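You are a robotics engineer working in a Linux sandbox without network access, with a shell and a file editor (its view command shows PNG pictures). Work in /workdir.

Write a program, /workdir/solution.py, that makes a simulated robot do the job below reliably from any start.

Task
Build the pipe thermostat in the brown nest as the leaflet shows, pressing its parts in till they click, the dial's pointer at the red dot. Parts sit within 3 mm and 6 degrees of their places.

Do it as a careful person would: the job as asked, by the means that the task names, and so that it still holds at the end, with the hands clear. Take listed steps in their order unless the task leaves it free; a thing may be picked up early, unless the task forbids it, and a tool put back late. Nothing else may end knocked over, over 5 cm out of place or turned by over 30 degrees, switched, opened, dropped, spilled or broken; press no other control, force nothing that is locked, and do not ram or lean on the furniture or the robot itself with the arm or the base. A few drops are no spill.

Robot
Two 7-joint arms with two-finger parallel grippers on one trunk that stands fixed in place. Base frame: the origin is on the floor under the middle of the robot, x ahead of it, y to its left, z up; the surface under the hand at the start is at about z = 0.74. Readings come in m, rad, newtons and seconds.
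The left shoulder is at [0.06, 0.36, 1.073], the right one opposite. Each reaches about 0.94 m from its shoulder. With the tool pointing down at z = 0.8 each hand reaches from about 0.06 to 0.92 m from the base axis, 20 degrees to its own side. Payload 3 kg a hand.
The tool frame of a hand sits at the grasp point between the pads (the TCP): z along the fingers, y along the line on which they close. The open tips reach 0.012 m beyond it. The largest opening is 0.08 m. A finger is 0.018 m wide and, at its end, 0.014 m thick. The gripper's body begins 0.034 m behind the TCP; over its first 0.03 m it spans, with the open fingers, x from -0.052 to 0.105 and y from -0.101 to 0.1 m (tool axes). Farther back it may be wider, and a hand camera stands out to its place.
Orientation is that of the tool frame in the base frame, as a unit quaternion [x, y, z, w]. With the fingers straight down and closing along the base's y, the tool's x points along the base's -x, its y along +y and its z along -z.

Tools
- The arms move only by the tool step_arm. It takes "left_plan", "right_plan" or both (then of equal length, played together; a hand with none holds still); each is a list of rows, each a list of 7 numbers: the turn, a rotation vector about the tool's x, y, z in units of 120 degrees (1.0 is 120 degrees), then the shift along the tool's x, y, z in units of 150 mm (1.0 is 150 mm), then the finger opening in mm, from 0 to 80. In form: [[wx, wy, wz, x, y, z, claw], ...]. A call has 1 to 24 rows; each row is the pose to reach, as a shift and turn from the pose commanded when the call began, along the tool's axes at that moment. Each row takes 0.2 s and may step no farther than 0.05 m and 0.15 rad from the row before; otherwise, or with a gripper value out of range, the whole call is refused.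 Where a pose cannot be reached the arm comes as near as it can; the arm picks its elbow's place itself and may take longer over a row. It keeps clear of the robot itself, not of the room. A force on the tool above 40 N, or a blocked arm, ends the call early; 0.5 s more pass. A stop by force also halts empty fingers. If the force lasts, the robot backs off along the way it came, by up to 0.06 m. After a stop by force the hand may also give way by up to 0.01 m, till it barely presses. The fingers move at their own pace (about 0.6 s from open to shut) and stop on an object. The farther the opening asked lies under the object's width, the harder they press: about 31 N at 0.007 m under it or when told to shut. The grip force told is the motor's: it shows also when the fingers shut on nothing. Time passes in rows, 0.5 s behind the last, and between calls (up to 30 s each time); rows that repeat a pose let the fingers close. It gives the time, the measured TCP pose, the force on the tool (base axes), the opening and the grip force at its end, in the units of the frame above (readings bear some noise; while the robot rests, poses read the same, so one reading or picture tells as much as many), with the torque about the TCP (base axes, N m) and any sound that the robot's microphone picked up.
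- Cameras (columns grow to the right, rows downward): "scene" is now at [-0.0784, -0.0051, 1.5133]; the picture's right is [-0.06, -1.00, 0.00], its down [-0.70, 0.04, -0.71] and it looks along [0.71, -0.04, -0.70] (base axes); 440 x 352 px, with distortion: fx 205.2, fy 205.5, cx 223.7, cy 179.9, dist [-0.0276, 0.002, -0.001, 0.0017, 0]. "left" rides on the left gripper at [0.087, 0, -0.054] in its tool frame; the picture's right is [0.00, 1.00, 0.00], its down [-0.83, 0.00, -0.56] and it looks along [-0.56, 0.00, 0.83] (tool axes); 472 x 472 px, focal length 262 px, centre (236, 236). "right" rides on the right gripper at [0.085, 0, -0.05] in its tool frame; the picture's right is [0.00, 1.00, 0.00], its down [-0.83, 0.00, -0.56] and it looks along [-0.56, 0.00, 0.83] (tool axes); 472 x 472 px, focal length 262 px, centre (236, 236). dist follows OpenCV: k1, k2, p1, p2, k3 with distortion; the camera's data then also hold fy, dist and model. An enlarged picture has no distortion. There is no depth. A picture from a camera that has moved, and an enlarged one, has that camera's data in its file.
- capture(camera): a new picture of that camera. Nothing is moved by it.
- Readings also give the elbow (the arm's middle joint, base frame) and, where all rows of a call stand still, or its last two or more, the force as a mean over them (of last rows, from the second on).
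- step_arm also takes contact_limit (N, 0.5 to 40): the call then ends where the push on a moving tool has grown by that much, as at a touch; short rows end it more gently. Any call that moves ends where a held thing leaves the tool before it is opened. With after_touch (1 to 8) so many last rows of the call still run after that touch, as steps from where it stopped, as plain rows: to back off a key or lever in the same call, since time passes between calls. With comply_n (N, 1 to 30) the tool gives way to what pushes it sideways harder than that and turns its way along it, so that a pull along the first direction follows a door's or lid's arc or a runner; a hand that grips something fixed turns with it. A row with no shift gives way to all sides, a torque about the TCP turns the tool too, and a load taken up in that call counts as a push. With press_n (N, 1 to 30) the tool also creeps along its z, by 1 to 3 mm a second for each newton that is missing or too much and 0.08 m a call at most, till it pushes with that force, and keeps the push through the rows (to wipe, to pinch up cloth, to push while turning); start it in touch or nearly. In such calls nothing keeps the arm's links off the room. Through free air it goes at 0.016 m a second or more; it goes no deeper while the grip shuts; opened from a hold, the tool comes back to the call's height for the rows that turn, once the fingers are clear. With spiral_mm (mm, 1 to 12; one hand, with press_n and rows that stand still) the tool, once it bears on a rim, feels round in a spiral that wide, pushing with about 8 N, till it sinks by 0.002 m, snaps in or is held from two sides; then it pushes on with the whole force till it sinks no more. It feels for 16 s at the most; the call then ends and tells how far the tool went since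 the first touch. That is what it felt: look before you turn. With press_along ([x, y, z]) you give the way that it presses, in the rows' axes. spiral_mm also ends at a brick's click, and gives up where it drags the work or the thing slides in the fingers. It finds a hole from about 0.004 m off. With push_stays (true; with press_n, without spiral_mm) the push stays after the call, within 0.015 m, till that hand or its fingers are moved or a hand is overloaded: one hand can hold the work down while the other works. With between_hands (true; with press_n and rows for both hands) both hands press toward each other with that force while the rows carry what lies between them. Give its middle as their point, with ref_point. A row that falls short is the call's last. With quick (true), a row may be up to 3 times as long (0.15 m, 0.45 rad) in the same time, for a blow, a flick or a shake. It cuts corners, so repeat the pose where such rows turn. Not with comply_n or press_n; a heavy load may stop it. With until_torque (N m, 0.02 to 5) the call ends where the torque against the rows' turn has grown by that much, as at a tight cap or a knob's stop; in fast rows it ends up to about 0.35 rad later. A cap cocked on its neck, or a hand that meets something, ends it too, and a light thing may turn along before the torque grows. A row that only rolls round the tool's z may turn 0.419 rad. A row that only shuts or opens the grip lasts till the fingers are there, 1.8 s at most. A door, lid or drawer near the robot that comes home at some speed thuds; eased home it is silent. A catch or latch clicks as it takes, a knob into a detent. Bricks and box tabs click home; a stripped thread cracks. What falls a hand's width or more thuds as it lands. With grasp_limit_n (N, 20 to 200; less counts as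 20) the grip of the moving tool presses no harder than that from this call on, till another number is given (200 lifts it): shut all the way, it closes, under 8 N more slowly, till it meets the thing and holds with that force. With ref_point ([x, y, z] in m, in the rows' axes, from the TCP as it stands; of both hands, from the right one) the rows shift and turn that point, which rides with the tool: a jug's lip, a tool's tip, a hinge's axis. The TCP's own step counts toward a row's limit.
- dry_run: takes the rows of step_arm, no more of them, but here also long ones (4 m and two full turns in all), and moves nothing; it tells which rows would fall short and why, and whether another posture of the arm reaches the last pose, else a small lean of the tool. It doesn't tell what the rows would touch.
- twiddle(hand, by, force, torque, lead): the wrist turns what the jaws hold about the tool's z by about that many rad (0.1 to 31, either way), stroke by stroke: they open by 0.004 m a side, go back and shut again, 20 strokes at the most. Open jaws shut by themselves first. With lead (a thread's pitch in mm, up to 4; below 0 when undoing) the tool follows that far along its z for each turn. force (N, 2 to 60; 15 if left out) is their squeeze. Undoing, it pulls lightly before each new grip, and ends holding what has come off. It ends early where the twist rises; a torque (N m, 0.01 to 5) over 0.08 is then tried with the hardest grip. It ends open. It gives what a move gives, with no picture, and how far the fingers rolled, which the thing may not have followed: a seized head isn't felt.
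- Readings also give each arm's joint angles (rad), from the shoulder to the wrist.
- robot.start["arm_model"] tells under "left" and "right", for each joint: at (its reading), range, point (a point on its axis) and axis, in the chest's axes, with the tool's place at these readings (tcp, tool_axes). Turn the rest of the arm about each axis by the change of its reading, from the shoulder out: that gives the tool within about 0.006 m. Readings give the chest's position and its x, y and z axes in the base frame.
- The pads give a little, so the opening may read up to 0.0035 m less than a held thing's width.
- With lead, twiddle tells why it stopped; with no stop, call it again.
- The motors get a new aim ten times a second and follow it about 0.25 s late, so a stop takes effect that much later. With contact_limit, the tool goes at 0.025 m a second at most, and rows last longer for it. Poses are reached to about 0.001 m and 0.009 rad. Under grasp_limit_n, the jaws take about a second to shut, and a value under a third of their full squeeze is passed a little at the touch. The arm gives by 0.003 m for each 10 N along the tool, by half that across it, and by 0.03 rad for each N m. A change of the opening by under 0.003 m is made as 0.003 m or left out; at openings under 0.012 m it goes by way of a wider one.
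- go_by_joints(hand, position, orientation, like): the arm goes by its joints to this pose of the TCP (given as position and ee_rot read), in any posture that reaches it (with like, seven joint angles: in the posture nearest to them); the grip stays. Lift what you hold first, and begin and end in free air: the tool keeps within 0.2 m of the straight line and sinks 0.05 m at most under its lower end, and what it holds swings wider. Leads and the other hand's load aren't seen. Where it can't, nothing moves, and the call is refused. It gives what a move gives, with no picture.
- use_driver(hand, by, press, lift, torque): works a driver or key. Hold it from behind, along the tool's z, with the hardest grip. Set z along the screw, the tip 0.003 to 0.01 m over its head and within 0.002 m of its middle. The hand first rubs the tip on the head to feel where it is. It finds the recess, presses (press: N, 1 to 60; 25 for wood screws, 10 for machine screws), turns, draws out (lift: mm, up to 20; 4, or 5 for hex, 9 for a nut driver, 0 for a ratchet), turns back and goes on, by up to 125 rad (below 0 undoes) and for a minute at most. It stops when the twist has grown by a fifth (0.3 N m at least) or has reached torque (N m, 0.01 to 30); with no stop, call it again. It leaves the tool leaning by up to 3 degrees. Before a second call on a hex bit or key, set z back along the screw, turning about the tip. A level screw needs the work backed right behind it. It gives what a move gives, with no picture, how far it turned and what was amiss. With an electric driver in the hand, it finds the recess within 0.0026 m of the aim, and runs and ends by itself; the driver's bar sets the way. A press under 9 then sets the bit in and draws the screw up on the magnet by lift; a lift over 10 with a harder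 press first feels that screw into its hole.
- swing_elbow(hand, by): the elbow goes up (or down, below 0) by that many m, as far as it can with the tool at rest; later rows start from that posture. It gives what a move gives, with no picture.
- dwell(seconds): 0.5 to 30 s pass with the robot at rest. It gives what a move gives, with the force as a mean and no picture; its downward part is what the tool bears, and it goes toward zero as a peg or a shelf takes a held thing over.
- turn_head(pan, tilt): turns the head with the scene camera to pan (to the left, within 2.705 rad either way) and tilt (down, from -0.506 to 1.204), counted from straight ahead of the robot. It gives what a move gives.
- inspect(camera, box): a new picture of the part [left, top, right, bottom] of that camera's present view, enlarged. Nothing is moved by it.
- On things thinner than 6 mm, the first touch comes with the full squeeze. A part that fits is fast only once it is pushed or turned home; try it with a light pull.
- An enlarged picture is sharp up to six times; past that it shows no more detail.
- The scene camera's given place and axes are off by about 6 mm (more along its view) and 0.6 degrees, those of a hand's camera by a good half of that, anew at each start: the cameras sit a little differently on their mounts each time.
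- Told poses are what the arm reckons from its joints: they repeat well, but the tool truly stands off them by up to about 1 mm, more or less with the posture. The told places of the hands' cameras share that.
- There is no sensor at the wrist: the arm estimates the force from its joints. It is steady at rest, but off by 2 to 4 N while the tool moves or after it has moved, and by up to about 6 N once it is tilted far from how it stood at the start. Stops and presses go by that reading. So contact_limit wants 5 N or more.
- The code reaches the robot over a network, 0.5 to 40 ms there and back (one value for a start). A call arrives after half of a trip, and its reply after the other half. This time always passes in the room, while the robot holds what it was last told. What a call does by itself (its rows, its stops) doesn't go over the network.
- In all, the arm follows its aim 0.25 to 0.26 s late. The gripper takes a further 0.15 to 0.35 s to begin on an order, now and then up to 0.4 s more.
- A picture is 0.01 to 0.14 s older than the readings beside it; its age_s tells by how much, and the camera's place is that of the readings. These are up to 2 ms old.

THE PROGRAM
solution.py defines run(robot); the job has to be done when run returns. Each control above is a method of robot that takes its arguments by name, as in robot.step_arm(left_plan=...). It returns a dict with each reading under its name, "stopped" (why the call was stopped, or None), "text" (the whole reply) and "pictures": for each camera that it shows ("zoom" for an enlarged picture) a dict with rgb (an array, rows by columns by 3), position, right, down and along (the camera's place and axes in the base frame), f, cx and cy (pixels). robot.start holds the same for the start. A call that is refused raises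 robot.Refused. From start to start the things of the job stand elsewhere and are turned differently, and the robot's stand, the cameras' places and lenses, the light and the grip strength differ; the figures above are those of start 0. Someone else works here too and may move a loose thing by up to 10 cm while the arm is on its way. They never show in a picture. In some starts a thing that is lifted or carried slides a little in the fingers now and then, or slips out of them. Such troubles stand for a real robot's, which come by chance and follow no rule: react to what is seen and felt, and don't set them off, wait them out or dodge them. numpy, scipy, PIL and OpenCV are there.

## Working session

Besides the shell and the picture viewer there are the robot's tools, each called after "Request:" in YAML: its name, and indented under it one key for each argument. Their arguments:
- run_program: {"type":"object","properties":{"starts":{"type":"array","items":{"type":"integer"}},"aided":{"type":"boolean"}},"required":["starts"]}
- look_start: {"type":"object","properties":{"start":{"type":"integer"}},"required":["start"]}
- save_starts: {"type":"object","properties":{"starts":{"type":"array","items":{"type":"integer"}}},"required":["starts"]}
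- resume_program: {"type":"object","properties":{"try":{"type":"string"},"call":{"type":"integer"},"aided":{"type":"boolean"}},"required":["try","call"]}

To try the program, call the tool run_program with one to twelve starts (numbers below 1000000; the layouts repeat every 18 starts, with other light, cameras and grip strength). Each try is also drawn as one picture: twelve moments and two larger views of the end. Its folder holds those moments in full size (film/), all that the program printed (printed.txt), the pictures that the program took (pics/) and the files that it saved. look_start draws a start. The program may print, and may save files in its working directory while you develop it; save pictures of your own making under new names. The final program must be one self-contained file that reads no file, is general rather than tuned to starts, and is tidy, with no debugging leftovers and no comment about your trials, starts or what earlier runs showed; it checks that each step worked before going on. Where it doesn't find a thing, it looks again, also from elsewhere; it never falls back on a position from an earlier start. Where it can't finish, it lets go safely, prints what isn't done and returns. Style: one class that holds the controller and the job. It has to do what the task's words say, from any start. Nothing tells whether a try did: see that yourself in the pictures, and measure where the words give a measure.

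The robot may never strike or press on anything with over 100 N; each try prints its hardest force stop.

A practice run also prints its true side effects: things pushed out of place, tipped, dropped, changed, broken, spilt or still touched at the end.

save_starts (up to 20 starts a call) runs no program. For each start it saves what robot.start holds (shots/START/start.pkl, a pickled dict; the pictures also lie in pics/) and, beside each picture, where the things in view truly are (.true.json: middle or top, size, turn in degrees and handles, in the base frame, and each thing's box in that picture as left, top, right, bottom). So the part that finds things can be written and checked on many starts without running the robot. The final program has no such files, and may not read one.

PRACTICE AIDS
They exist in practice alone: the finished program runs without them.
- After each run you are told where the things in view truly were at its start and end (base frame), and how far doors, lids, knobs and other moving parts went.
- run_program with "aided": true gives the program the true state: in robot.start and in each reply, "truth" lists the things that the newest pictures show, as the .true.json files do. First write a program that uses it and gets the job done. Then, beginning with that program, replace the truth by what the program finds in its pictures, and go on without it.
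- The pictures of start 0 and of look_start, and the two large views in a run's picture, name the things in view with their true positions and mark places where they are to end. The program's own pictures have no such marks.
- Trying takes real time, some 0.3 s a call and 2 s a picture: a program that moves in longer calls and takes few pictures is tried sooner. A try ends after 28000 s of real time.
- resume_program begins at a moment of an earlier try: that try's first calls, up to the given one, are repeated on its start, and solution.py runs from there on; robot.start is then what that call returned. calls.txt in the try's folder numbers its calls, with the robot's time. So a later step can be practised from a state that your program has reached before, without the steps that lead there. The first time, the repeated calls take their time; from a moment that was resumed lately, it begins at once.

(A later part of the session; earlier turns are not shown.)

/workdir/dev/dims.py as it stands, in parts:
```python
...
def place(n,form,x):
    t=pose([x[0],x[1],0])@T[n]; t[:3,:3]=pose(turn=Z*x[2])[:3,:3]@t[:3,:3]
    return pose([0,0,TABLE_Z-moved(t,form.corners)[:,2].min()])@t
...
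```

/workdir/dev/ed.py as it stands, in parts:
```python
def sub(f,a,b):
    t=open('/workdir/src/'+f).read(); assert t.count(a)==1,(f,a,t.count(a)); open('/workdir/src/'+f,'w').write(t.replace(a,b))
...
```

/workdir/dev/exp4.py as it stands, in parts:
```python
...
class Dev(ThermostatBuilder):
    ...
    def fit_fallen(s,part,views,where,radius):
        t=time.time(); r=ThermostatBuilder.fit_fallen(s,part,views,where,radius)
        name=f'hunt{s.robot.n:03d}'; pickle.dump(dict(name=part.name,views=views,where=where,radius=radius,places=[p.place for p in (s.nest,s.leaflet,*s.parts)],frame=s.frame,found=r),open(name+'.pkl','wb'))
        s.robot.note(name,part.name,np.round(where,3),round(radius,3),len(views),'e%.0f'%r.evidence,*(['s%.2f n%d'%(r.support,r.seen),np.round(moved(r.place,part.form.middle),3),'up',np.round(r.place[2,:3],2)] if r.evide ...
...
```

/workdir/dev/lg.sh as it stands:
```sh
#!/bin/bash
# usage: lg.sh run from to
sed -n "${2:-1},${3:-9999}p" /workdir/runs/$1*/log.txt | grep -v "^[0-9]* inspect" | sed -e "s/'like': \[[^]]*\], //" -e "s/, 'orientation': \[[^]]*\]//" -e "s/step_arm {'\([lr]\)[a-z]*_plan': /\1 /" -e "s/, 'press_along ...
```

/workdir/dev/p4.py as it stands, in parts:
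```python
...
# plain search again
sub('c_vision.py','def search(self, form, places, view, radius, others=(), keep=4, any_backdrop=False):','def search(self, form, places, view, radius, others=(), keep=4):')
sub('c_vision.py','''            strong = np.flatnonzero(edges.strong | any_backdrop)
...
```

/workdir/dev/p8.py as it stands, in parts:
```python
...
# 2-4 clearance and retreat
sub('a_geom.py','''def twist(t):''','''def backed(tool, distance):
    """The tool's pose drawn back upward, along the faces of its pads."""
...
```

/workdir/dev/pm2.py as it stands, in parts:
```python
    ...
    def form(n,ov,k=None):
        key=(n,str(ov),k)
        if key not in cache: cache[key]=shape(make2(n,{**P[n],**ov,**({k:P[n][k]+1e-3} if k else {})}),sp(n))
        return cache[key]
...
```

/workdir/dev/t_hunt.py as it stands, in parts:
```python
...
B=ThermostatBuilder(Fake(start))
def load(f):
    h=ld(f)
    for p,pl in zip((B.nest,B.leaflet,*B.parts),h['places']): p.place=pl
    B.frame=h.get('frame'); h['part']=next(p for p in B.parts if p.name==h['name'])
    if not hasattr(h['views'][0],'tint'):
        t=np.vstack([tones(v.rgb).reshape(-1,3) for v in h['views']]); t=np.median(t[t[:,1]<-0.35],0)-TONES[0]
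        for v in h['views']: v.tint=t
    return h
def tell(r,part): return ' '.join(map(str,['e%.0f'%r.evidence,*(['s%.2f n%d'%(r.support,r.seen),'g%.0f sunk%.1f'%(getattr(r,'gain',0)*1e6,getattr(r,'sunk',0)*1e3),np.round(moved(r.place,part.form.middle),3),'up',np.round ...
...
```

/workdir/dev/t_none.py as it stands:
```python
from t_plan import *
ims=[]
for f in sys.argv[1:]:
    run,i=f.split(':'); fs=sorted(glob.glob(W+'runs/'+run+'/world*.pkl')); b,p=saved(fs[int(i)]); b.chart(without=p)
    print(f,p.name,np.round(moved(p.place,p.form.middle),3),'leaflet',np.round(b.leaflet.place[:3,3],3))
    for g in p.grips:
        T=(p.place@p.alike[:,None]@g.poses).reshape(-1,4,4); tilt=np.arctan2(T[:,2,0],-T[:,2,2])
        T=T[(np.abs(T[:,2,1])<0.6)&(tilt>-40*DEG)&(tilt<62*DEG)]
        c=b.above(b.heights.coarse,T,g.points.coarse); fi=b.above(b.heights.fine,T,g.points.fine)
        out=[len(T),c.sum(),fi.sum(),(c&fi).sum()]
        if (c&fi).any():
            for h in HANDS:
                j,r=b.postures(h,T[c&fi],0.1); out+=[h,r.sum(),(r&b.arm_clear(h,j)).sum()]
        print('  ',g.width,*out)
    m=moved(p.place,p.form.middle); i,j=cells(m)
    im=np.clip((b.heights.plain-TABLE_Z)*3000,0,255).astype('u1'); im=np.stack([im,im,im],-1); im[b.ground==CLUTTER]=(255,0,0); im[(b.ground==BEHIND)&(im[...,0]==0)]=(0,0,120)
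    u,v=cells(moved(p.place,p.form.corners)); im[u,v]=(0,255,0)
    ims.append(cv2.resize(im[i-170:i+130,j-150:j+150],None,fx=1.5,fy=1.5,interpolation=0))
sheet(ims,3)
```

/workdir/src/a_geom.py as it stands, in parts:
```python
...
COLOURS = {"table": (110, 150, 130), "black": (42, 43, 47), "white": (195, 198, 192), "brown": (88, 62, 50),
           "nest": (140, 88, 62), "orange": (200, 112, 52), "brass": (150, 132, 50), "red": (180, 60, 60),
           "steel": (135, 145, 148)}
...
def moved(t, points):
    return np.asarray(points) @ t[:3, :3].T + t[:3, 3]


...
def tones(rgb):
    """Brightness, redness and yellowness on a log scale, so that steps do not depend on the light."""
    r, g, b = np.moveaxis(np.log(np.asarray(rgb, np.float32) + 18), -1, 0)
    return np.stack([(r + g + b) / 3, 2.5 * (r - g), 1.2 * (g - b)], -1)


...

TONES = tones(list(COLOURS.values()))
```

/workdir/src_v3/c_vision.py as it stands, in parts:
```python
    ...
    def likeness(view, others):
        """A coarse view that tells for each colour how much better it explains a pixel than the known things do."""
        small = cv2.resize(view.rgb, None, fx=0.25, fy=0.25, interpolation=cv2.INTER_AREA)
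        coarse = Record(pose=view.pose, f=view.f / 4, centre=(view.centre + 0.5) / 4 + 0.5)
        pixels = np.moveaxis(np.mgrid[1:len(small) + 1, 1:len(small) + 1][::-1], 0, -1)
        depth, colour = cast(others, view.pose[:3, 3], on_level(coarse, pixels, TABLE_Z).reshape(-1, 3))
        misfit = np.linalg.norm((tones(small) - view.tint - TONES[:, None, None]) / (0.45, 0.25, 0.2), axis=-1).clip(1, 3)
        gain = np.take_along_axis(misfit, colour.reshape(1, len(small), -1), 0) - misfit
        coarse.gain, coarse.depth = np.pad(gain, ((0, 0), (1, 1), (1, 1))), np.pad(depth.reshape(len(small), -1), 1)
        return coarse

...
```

```bash
cd /workdir; W=190 dev/lg.sh 030_start76 368 392; echo ....; grep -n "plan cover" runs/030_start81/log.txt | tail -2; n=$(grep -n "plan cover" runs/030_start81/log.txt | tail -1 | cut -d: -f1); W=190 dev/lg.sh 030_start81 $n $((n+16)); ls runs/030_start76/pics | tr '\n' ' ' | tail -c 1500; cat dev/t_hunt.py
```

```text
## TRAVEL FAILED right [794.66, 0.4, 903.64, 105.63, 137.66, -7.39]
248 r go [0.785, -0.031, 0.904]} -> t390.2 [785.1, -31.2, 904.0] F[1.0, -1.6, -3.3] w14.1 g0 
## hunt249 cover [ 0.8   -0.018  0.765] 0.028 3 e348 s0.78 n806 [ 0.788 -0.015  0.785] up [-0.  -0.6  0.8] 13s
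## survey True []
## plan cover right w58 tilt -20 yaw 91 ROUGH {direct: True}
250 r 5 [0, 0, 0, 0, 0, 0, 66.4]} -> t412.5 [785.0, -31.2, 903.8] F[0.9, -1.6, -3.3] w66.2 g0 
251 r go [0.788, -0.017, 0.854]} -> t414.8 [787.3, -17.5, 853.3] F[-0.8, -0.5, -2.0] w66.2 g0 
## fit252_66 look_again cover s0.92 n310 [-0.58, -0.32, -1.8, 0.03, -0.06, -0.04]
253 r 4 [0.1, 0, 0, 6.1, 0.6, 15.7, 66.4]} -> t416.1 [787.2, -17.1, 837.0] F[1.0, -0.4, -1.4] w66.2 g0 
254 r 9 [0, 0, 0, 12.1, 0, 32.8, 66.4], contact_limit: 8} -> t418.5 [786.9, -17.1, 801.3] F[1.2, -1.0, -1.5] w66.2 g0 
255 r 5 [0, 0, 0, 0, 0, 0, 0.0]} -> t420.4 [787.2, -16.1, 812.7] F[-7.0, -1.9, 13.8] w22.2 g34 heard: pop
256 r 7 [0, 0, 0, -17.3, 0, -46.9, 0.0]} -> t422.3 [786.8, -17.3, 852.0] F[-0.8, 0.9, -2.1] w18.9 g35 
257 r 7 [0, 0, 0, -17.3, 0, -46.9, 0.0]} -> t424.2 [786.5, -17.4, 901.6] F[1.0, -2.6, -3.9] w18.9 g35 
258 r go [0.69, 0, 1.03]} -> t427.5 [689.8, -0.1, 1030.5] F[0.3, -0.6, -2.3] w18.5 g35 
259 r 5 [0, 0, 0, 0, 0, 0, 14.0]} -> t429.0 [689.7, -0.2, 1030.1] F[0.3, -0.7, -2.3] w18.5 g35 
260 capture {camera: right}  taken
262 r go [0.69, -0.3, 1.03]} -> t431.0 [689.8, -300.6, 1030.4] F[2.3, -1.1, -1.8] w18.5 g35 
263 capture {camera: right}  taken
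## rec grommet [ 0.729 -0.591  0.75 ] 0.062 0.58
## rec grommet [ 0.788 -0.633  0.75 ] 0.017 0.56
....
443:## plan cover left w52 tilt 10 yaw -169 seat {'direct': True}
485:## plan cover left w59 tilt -4 yaw 82 ROUGH {'direct': True}
## plan cover left w59 tilt -4 yaw 82 ROUGH {direct: True}
329 l 5 [0, 0, 0, 0, 0, 0, 67.0]} -> t595.0 [789.8, 205.7, 903.2] F[0.6, -1.9, 0.5] w66.9 g0 
330 l go [0.787, 0.202, 0.878]} -> t597.7 [787.2, 201.9, 878.0] F[2.9, -1.4, 2.7] w66.9 g0 
331 l go [0.784, 0.198, 0.853]} -> t600.3 [784.4, 198.2, 853.2] F[0.7, -0.3, 0.1] w66.9 g0 
## fit332_75 look_again cover s0.99 n293 [0.22, 0.05, 0.42, 0.05, -0.03, -0.05]
333 l 3 [0, -0.1, 0.1, 0.9, -0.2, 14.6, 67.0]} -> t601.6 [784.3, 197.7, 838.6] F[2.6, -0.5, 3.3] w66.9 g0 
334 l 9 [0, 0, 0, 2.4, 0, 34.9, 67.0], contact_limit: 8} -> t603.9 [784.8, 198.0, 804.1] F[1.6, -2.5, 2.3] w66.9 g0 
335 l 5 [0, 0, 0, 0, 0, 0, 0.0]} -> t606.2 [784.5, 196.6, 811.6] F[-3.1, -1.9, 14.5] w21.6 g38 
336 l 7 [0, 0, 0, -3.4, 0, -49.9, 0.0]} -> t608.1 [784.7, 197.9, 853.5] F[2.5, -2.6, -0.3] w18.3 g38 
337 l 7 [0, 0, 0, -3.4, 0, -49.9, 0.0]} -> t610.0 [784.5, 198.0, 903.1] F[2.0, -1.3, 0.9] w18.3 g38 
338 l go [0.69, 0.3, 1.03]} -> t612.9 [690.7, 300.1, 1029.8] F[1.9, -2.5, 0.1] w18.3 g38 
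339 l 5 [0, 0, 0, 0, 0, 0, 14.0]} -> t614.5 [689.5, 300.2, 1029.7] F[2.5, -0.3, -0.3] w18.6 g24 
340 capture {camera: left}  taken
## rec cover [0.696 0.163 0.75 ] 0.01 0.08
## rec base shell [0.696 0.163 0.75 ] 0.008 0.06
ng 218_zoom.json 218_zoom.png 219_zoom.json 219_zoom.png 227_zoom.json 227_zoom.png 228_zoom.json 228_zoom.png 231_zoom.json 231_zoom.png 236_zoom.json 236_zoom.png 240_zoom.json 240_zoom.png 241_zoom.json 241_zoom.png 243_zoom.json 243_zoom.png 244_zoom.json 244_zoom.png 251_zoom.json 251_zoom.png 252_zoom.json 252_zoom.png 256_zoom.json 256_zoom.png 261_zoom.json 261_zoom.png 272_right.json 272_right.png 273_zoom.json 273_zoom.png 274_zoom.json 274_zoom.png 276_right.json 276_right.png 277_zoom.json 277_zoom.png 278_zoom.json 278_zoom.png 279_zoom.json 279_zoom.png 280_zoom.json 280_zoom.png 283_zoom.json 283_zoom.png 285_zoom.json 285_zoom.png 287_zoom.json 287_zoom.png 291_zoom.json 291_zoom.png 299_right.json 299_right.png 300_zoom.json 300_zoom.png 302_right.json 302_right.png 303_zoom.json 303_zoom.png 304_zoom.json 304_zoom.png 307_zoom.json 307_zoom.png 309_zoom.json 309_zoom.png 311_zoom.json 311_zoom.png 313_zoom.json 313_zoom.png 315_zoom.json 315_zoom.png 319_zoom.json 319_zoom.png 323_left.json 323_left.png 326_left.json 326_left.png 327_zoom.json 327_zoom.png 330_right.json 330_right.png 331_zoom.json 331_zoom.png 334_left.json 334_left.png 335_zoom.json 335_zoom.png 337_left.json 337_left.png 340_right.json 340_right.png 342_zoom.json 342_zoom.png 344_zoom.json 344_zoom.png 347_zoom.json 347_zoom.png 349_zoom.json 349_zoom.png 351_zoom.json 351_zoom.png 353_zoom.json 353_zoom.png 356_zoom.json 356_zoom.png 358_zoom.json 358_zoom.png 361_zoom.json 361_zoom.png from lib import *
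start=ld(sorted(glob.glob(W+'shots/*/start.pkl'))[0])
B=ThermostatBuilder(Fake(start))
def load(f):
    h=ld(f)
    for p,pl in zip((B.nest,B.leaflet,*B.parts),h['places']): p.place=pl
    B.frame=h.get('frame'); h['part']=next(p for p in B.parts if p.name==h['name'])
    if not hasattr(h['views'][0],'tint'):
        t=np.vstack([tones(v.rgb).reshape(-1,3) for v in h['views']]); t=np.median(t[t[:,1]<-0.35],0)-TONES[0]
        for v in h['views']: v.tint=t
    return h
def tell(r,part): return ' '.join(map(str,['e%.0f'%r.evidence,*(['s%.2f n%d'%(r.support,r.seen),'g%.0f sunk%.1f'%(getattr(r,'gain',0)*1e6,getattr(r,'sunk',0)*1e3),np.round(moved(r.place,part.form.middle),3),'up',np.round(r.place[2,:3],2)] if r.evidence else [])]))
if __name__=='__main__':
    ims=[]
    for f in sys.argv[2:]:
        h=load(glob.glob(W+'runs/'+f.replace(':','*/hunt')+'.pkl')[0]); part=h['part']; t=time.time(); B.DBG=[]
        r=h['found'] if sys.argv[1]=='old' else B.fit_fallen(part,h['views'],h['where'],h['radius'])
        print(f,part.name,tell(r,part),'%.0fs'%(time.time()-t),flush=True)
        order=sorted(range(len(B.DBG)),key=lambda k:-B.DBG[k].evidence)
        for k in order[:int(os.environ.get('N',4))]: print('     ',k,tell(B.DBG[k],part))
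        if not r.evidence and B.DBG: r=B.DBG[order[0]]
        S=float(os.environ.get('S',0.7))
        for v in h['views']: ims.append(draw(B,part.form,r.place if r.evidence else np.eye(4),v,B.things(without=part),S=S,gain=1.6))
        ims+=[ims[-1]*0]*(3-len(h['views'])); cv2.putText(ims[-3],f,(4,14),0,0.5,(255,255,0),1)
        g=B.likeness(h['views'][0],B.things(without=part)).gain[part.form.body_colours[0]]
        ims.append(cv2.resize(np.repeat((128+63*g).astype('u1')[...,None],3,2),ims[-1].shape[:2]))
    sheet(ims,int(os.environ.get('C',4)))
```

```bash
cd /workdir/dev; N=8 python t_hunt.py new 030_start79:112 030_start79:147; python t_none.py 030_start76:-1 030_start81:-1 030_start78:-1 >/tmp/o; cp ../view/m.png ../view/n.png; cat /tmp/o; N=0 python t_hunt.py old 030_start79:112 030_start76:249 030_start81:328
```

```text
030_start79:112 switch e0 17s
      2 e-101 s0.18 n288 g1370 sunk18.3 [0.788 0.025 0.741] up [-0.37  0.17 -0.92]
      10 e-104 s0.21 n354 g1654 sunk7.3 [0.791 0.028 0.752] up [-0.63 -0.56 -0.54]
      8 e-106 s0.26 n482 g1672 sunk5.0 [0.797 0.03  0.755] up [-0.16 -0.9  -0.4 ]
      3 e-118 s0.16 n353 g1687 sunk18.6 [0.786 0.022 0.742] up [-0.12 -0.25 -0.96]
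      14 e-133 s0.21 n496 g1579 sunk4.9 [0.791 0.02  0.76 ] up [-0.7   0.66 -0.29]
      22 e-141 s0.23 n427 g1625 sunk10.2 [0.783 0.024 0.751] up [ 0.03 -0.08 -1.  ]
      17 e-148 s0.20 n431 g1626 sunk14.2 [0.783 0.026 0.747] up [ 0.09 -0.13 -0.99]
      1 e-151 s0.22 n576 g1716 sunk5.5 [0.79  0.019 0.753] up [-0.45 -0.71 -0.54]
030_start79:147 switch e0 16s
      10 e-113 s0.16 n423 g1721 sunk5.0 [0.799 0.026 0.752] up [-0.13 -0.88 -0.46]
      7 e-114 s0.25 n434 g1647 sunk5.0 [0.784 0.024 0.758] up [-0.58 -0.35 -0.74]
      5 e-121 s0.14 n478 g1543 sunk5.0 [0.787 0.018 0.762] up [-0.02 -0.42 -0.91]
      19 e-124 s0.20 n535 g1738 sunk5.0 [0.788 0.021 0.755] up [-0.05  0.62 -0.78]
      12 e-129 s0.24 n430 g1523 sunk7.7 [0.78  0.031 0.749] up [ 0.18 -0.69 -0.7 ]
      14 e-129 s0.21 n439 g1671 sunk7.3 [0.792 0.027 0.754] up [-0.76 -0.54 -0.37]
      6 e-132 s0.23 n470 g1581 sunk4.3 [0.783 0.019 0.765] up [-0.23  0.36 -0.9 ]
      17 e-137 s0.24 n522 g1683 sunk5.0 [0.788 0.023 0.753] up [ 0.02  0.64 -0.77]
030_start76:-1 cover [ 0.788 -0.015  0.785] leaflet [ 0.923 -0.039  0.744]
   0.052000000000000005 142 126 142 126 left 0 0 right 0 0
030_start81:-1 cover [0.784 0.198 0.782] leaflet [0.939 0.125 0.74 ]
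   0.052000000000000005 141 134 141 134 left 0 0 right 0 0
030_start78:-1 pilot light [0.902 0.086 0.746] leaflet [0.934 0.061 0.742]
   0.012 1680 170 240 60 left 2 2 right 0 0
   0.0366 2624 0 0 0
030_start79:112 switch e0 0s
030_start76:249 cover e348 s0.78 n806 g9346 sunk-0.9 [ 0.788 -0.015  0.785] up [-0.  -0.6  0.8] 0s
030_start81:328 cover e424 s0.79 n836 g10137 sunk0.8 [0.784 0.198 0.782] up [ 0.11 -0.42  0.9 ] 0s
```

View /workdir/view/m.png

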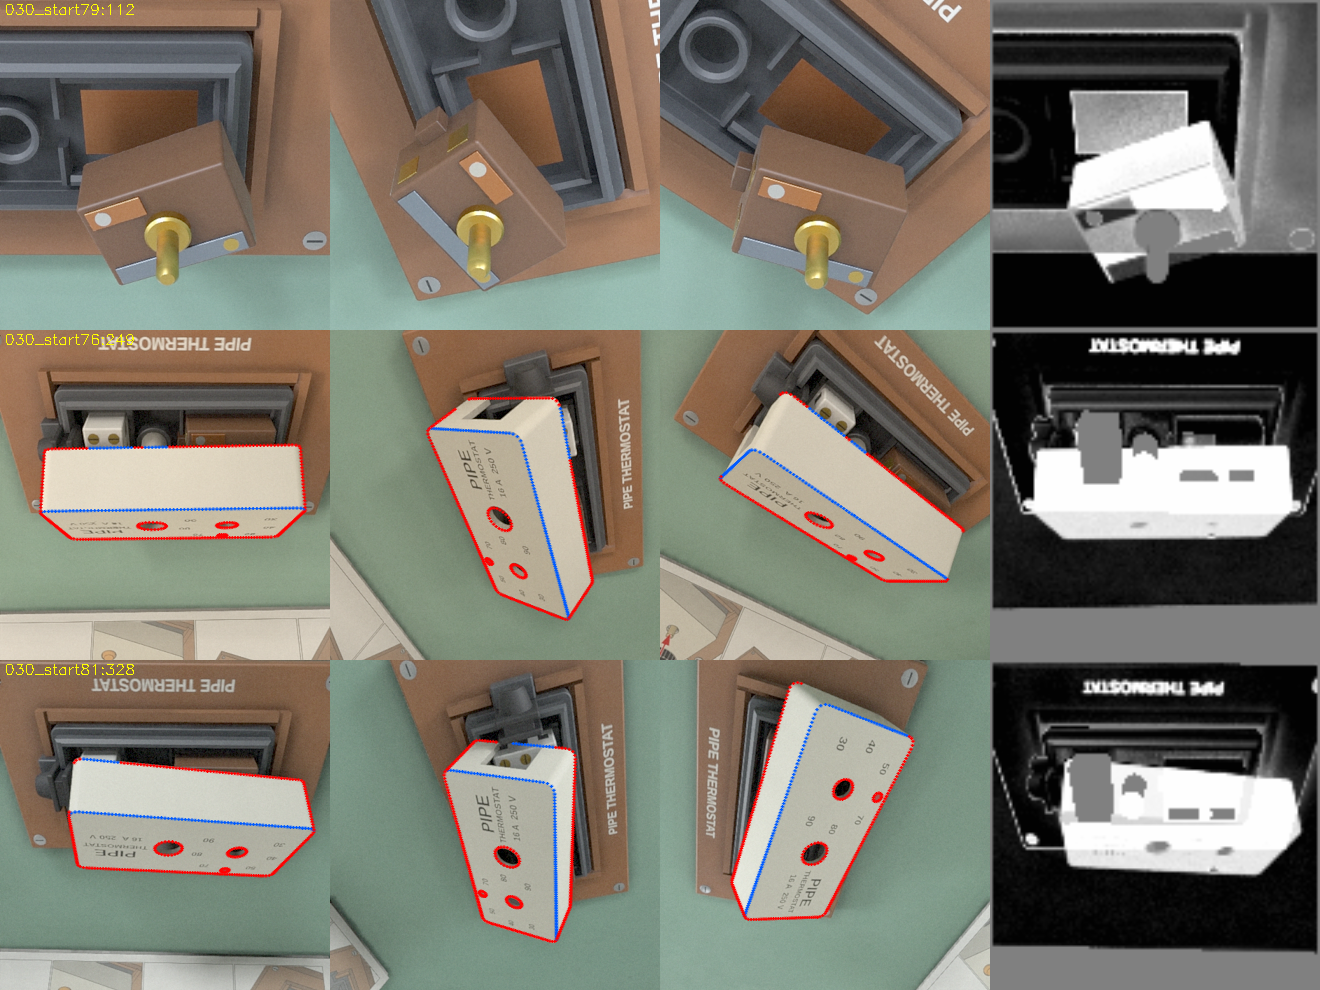

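```bash
cd /workdir/dev; cat > t_hunt_all.py <<'EOF'
from t_hunt import *
fs=[f for f in sorted(sum([glob.glob(W+'runs/'+a+'*/hunt*.pkl') for a in sys.argv[2:]],[]))]
k=int(sys.argv[1])
for f in fs[k::2]:
    h=load(f); part=h['part']; o=h['found']
    if not (o.evidence and o.support>0.5) and 'start79' not in f: continue
    if part.name=='dial' and fs.index(f)%3: continue
    t=time.time(); r=B.fit_fallen(part,h['views'],h['where'],h['radius'])
    same=o.evidence and r.evidence and np.linalg.norm(moved(o.place,part.form.middle)-moved(r.place,part.form.middle))<0.003 and o.place[:3,2]@r.place[:3,2]>0.98
    print(f[14:-4],part.name[:5],'same' if same else 'DIFF  old '+tell(o,part)+'  new',tell(r,part) if not same else 'e%.0f/%.0f'%(o.evidence,r.evidence),'%.0fs'%(time.time()-t),flush=True)
EOF
cat > p10.py <<'EOF'
from ed import *
sub('c_vision.py','''        misfit = np.linalg.norm((tones(small) - view.tint - TONES[:, None, None]) / (0.45, 0.25, 0.2), axis=-1).clip(1, 3)
        gain = np.take_along_axis(misfit, colour.reshape(1, len(small), -1), 0) - misfit
''','''        tone, colour = (tones(small) - view.tint) / TONE_SPREAD, colour.reshape(len(small), -1)
        palette = TONES / TONE_SPREAD
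        expected = palette[colour]
        for k in np.unique(colour):  # known things show in this light as most of their pixels do
            usual = np.median(tone[colour == k], axis=0)
            if np.linalg.norm(usual - palette[k]) < 2.5:
                expected[colour == k] = usual
        misfit = np.linalg.norm(tone - palette[:, None, None], axis=-1).clip(1, 3)
        gain = np.linalg.norm(tone - expected, axis=-1).clip(1, 3) - misfit
''')
sub('a_geom.py','TONES = tones(list(COLOURS.values()))\n','TONES = tones(list(COLOURS.values()))\nTONE_SPREAD = np.array([0.45, 0.25, 0.2])\n')
EOF
python p10.py; N=3 python t_hunt.py new 030_start79:112 030_start79:147 030_start79:118
```

```text
030_start79:112 switch e0 17s
      4 e-32 s0.13 n352 g1447 sunk18.5 [0.787 0.014 0.743] up [ 0.17 -0.08 -0.98]
      20 e-90 s0.15 n282 g1335 sunk12.2 [0.793 0.024 0.75 ] up [-0.73  0.61 -0.3 ]
      2 e-118 s0.16 n353 g1622 sunk18.6 [0.786 0.022 0.742] up [-0.12 -0.25 -0.96]
030_start79:147 switch e0 16s
      21 e-73 s0.14 n278 g1578 sunk7.8 [0.79  0.026 0.747] up [ 0.09  0.88 -0.47]
      1 e-88 s0.15 n240 g1585 sunk19.4 [0.789 0.023 0.74 ] up [ 0.12  0.45 -0.88]
      8 e-99 s0.08 n280 g1452 sunk9.3 [0.794 0.018 0.746] up [ 0.14 -0.81 -0.57]
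030_start79:118 switch e0 17s
      3 e-26 s0.14 n397 g1444 sunk16.1 [0.781 0.015 0.745] up [ 0.08  0.07 -0.99]
      2 e-64 s0.21 n258 g1327 sunk11.1 [0.789 0.011 0.746] up [-0.16  0.64 -0.75]
      1 e-77 s0.17 n232 g1352 sunk15.2 [0.776 0.014 0.745] up [-0.15 -0.13 -0.98]
```

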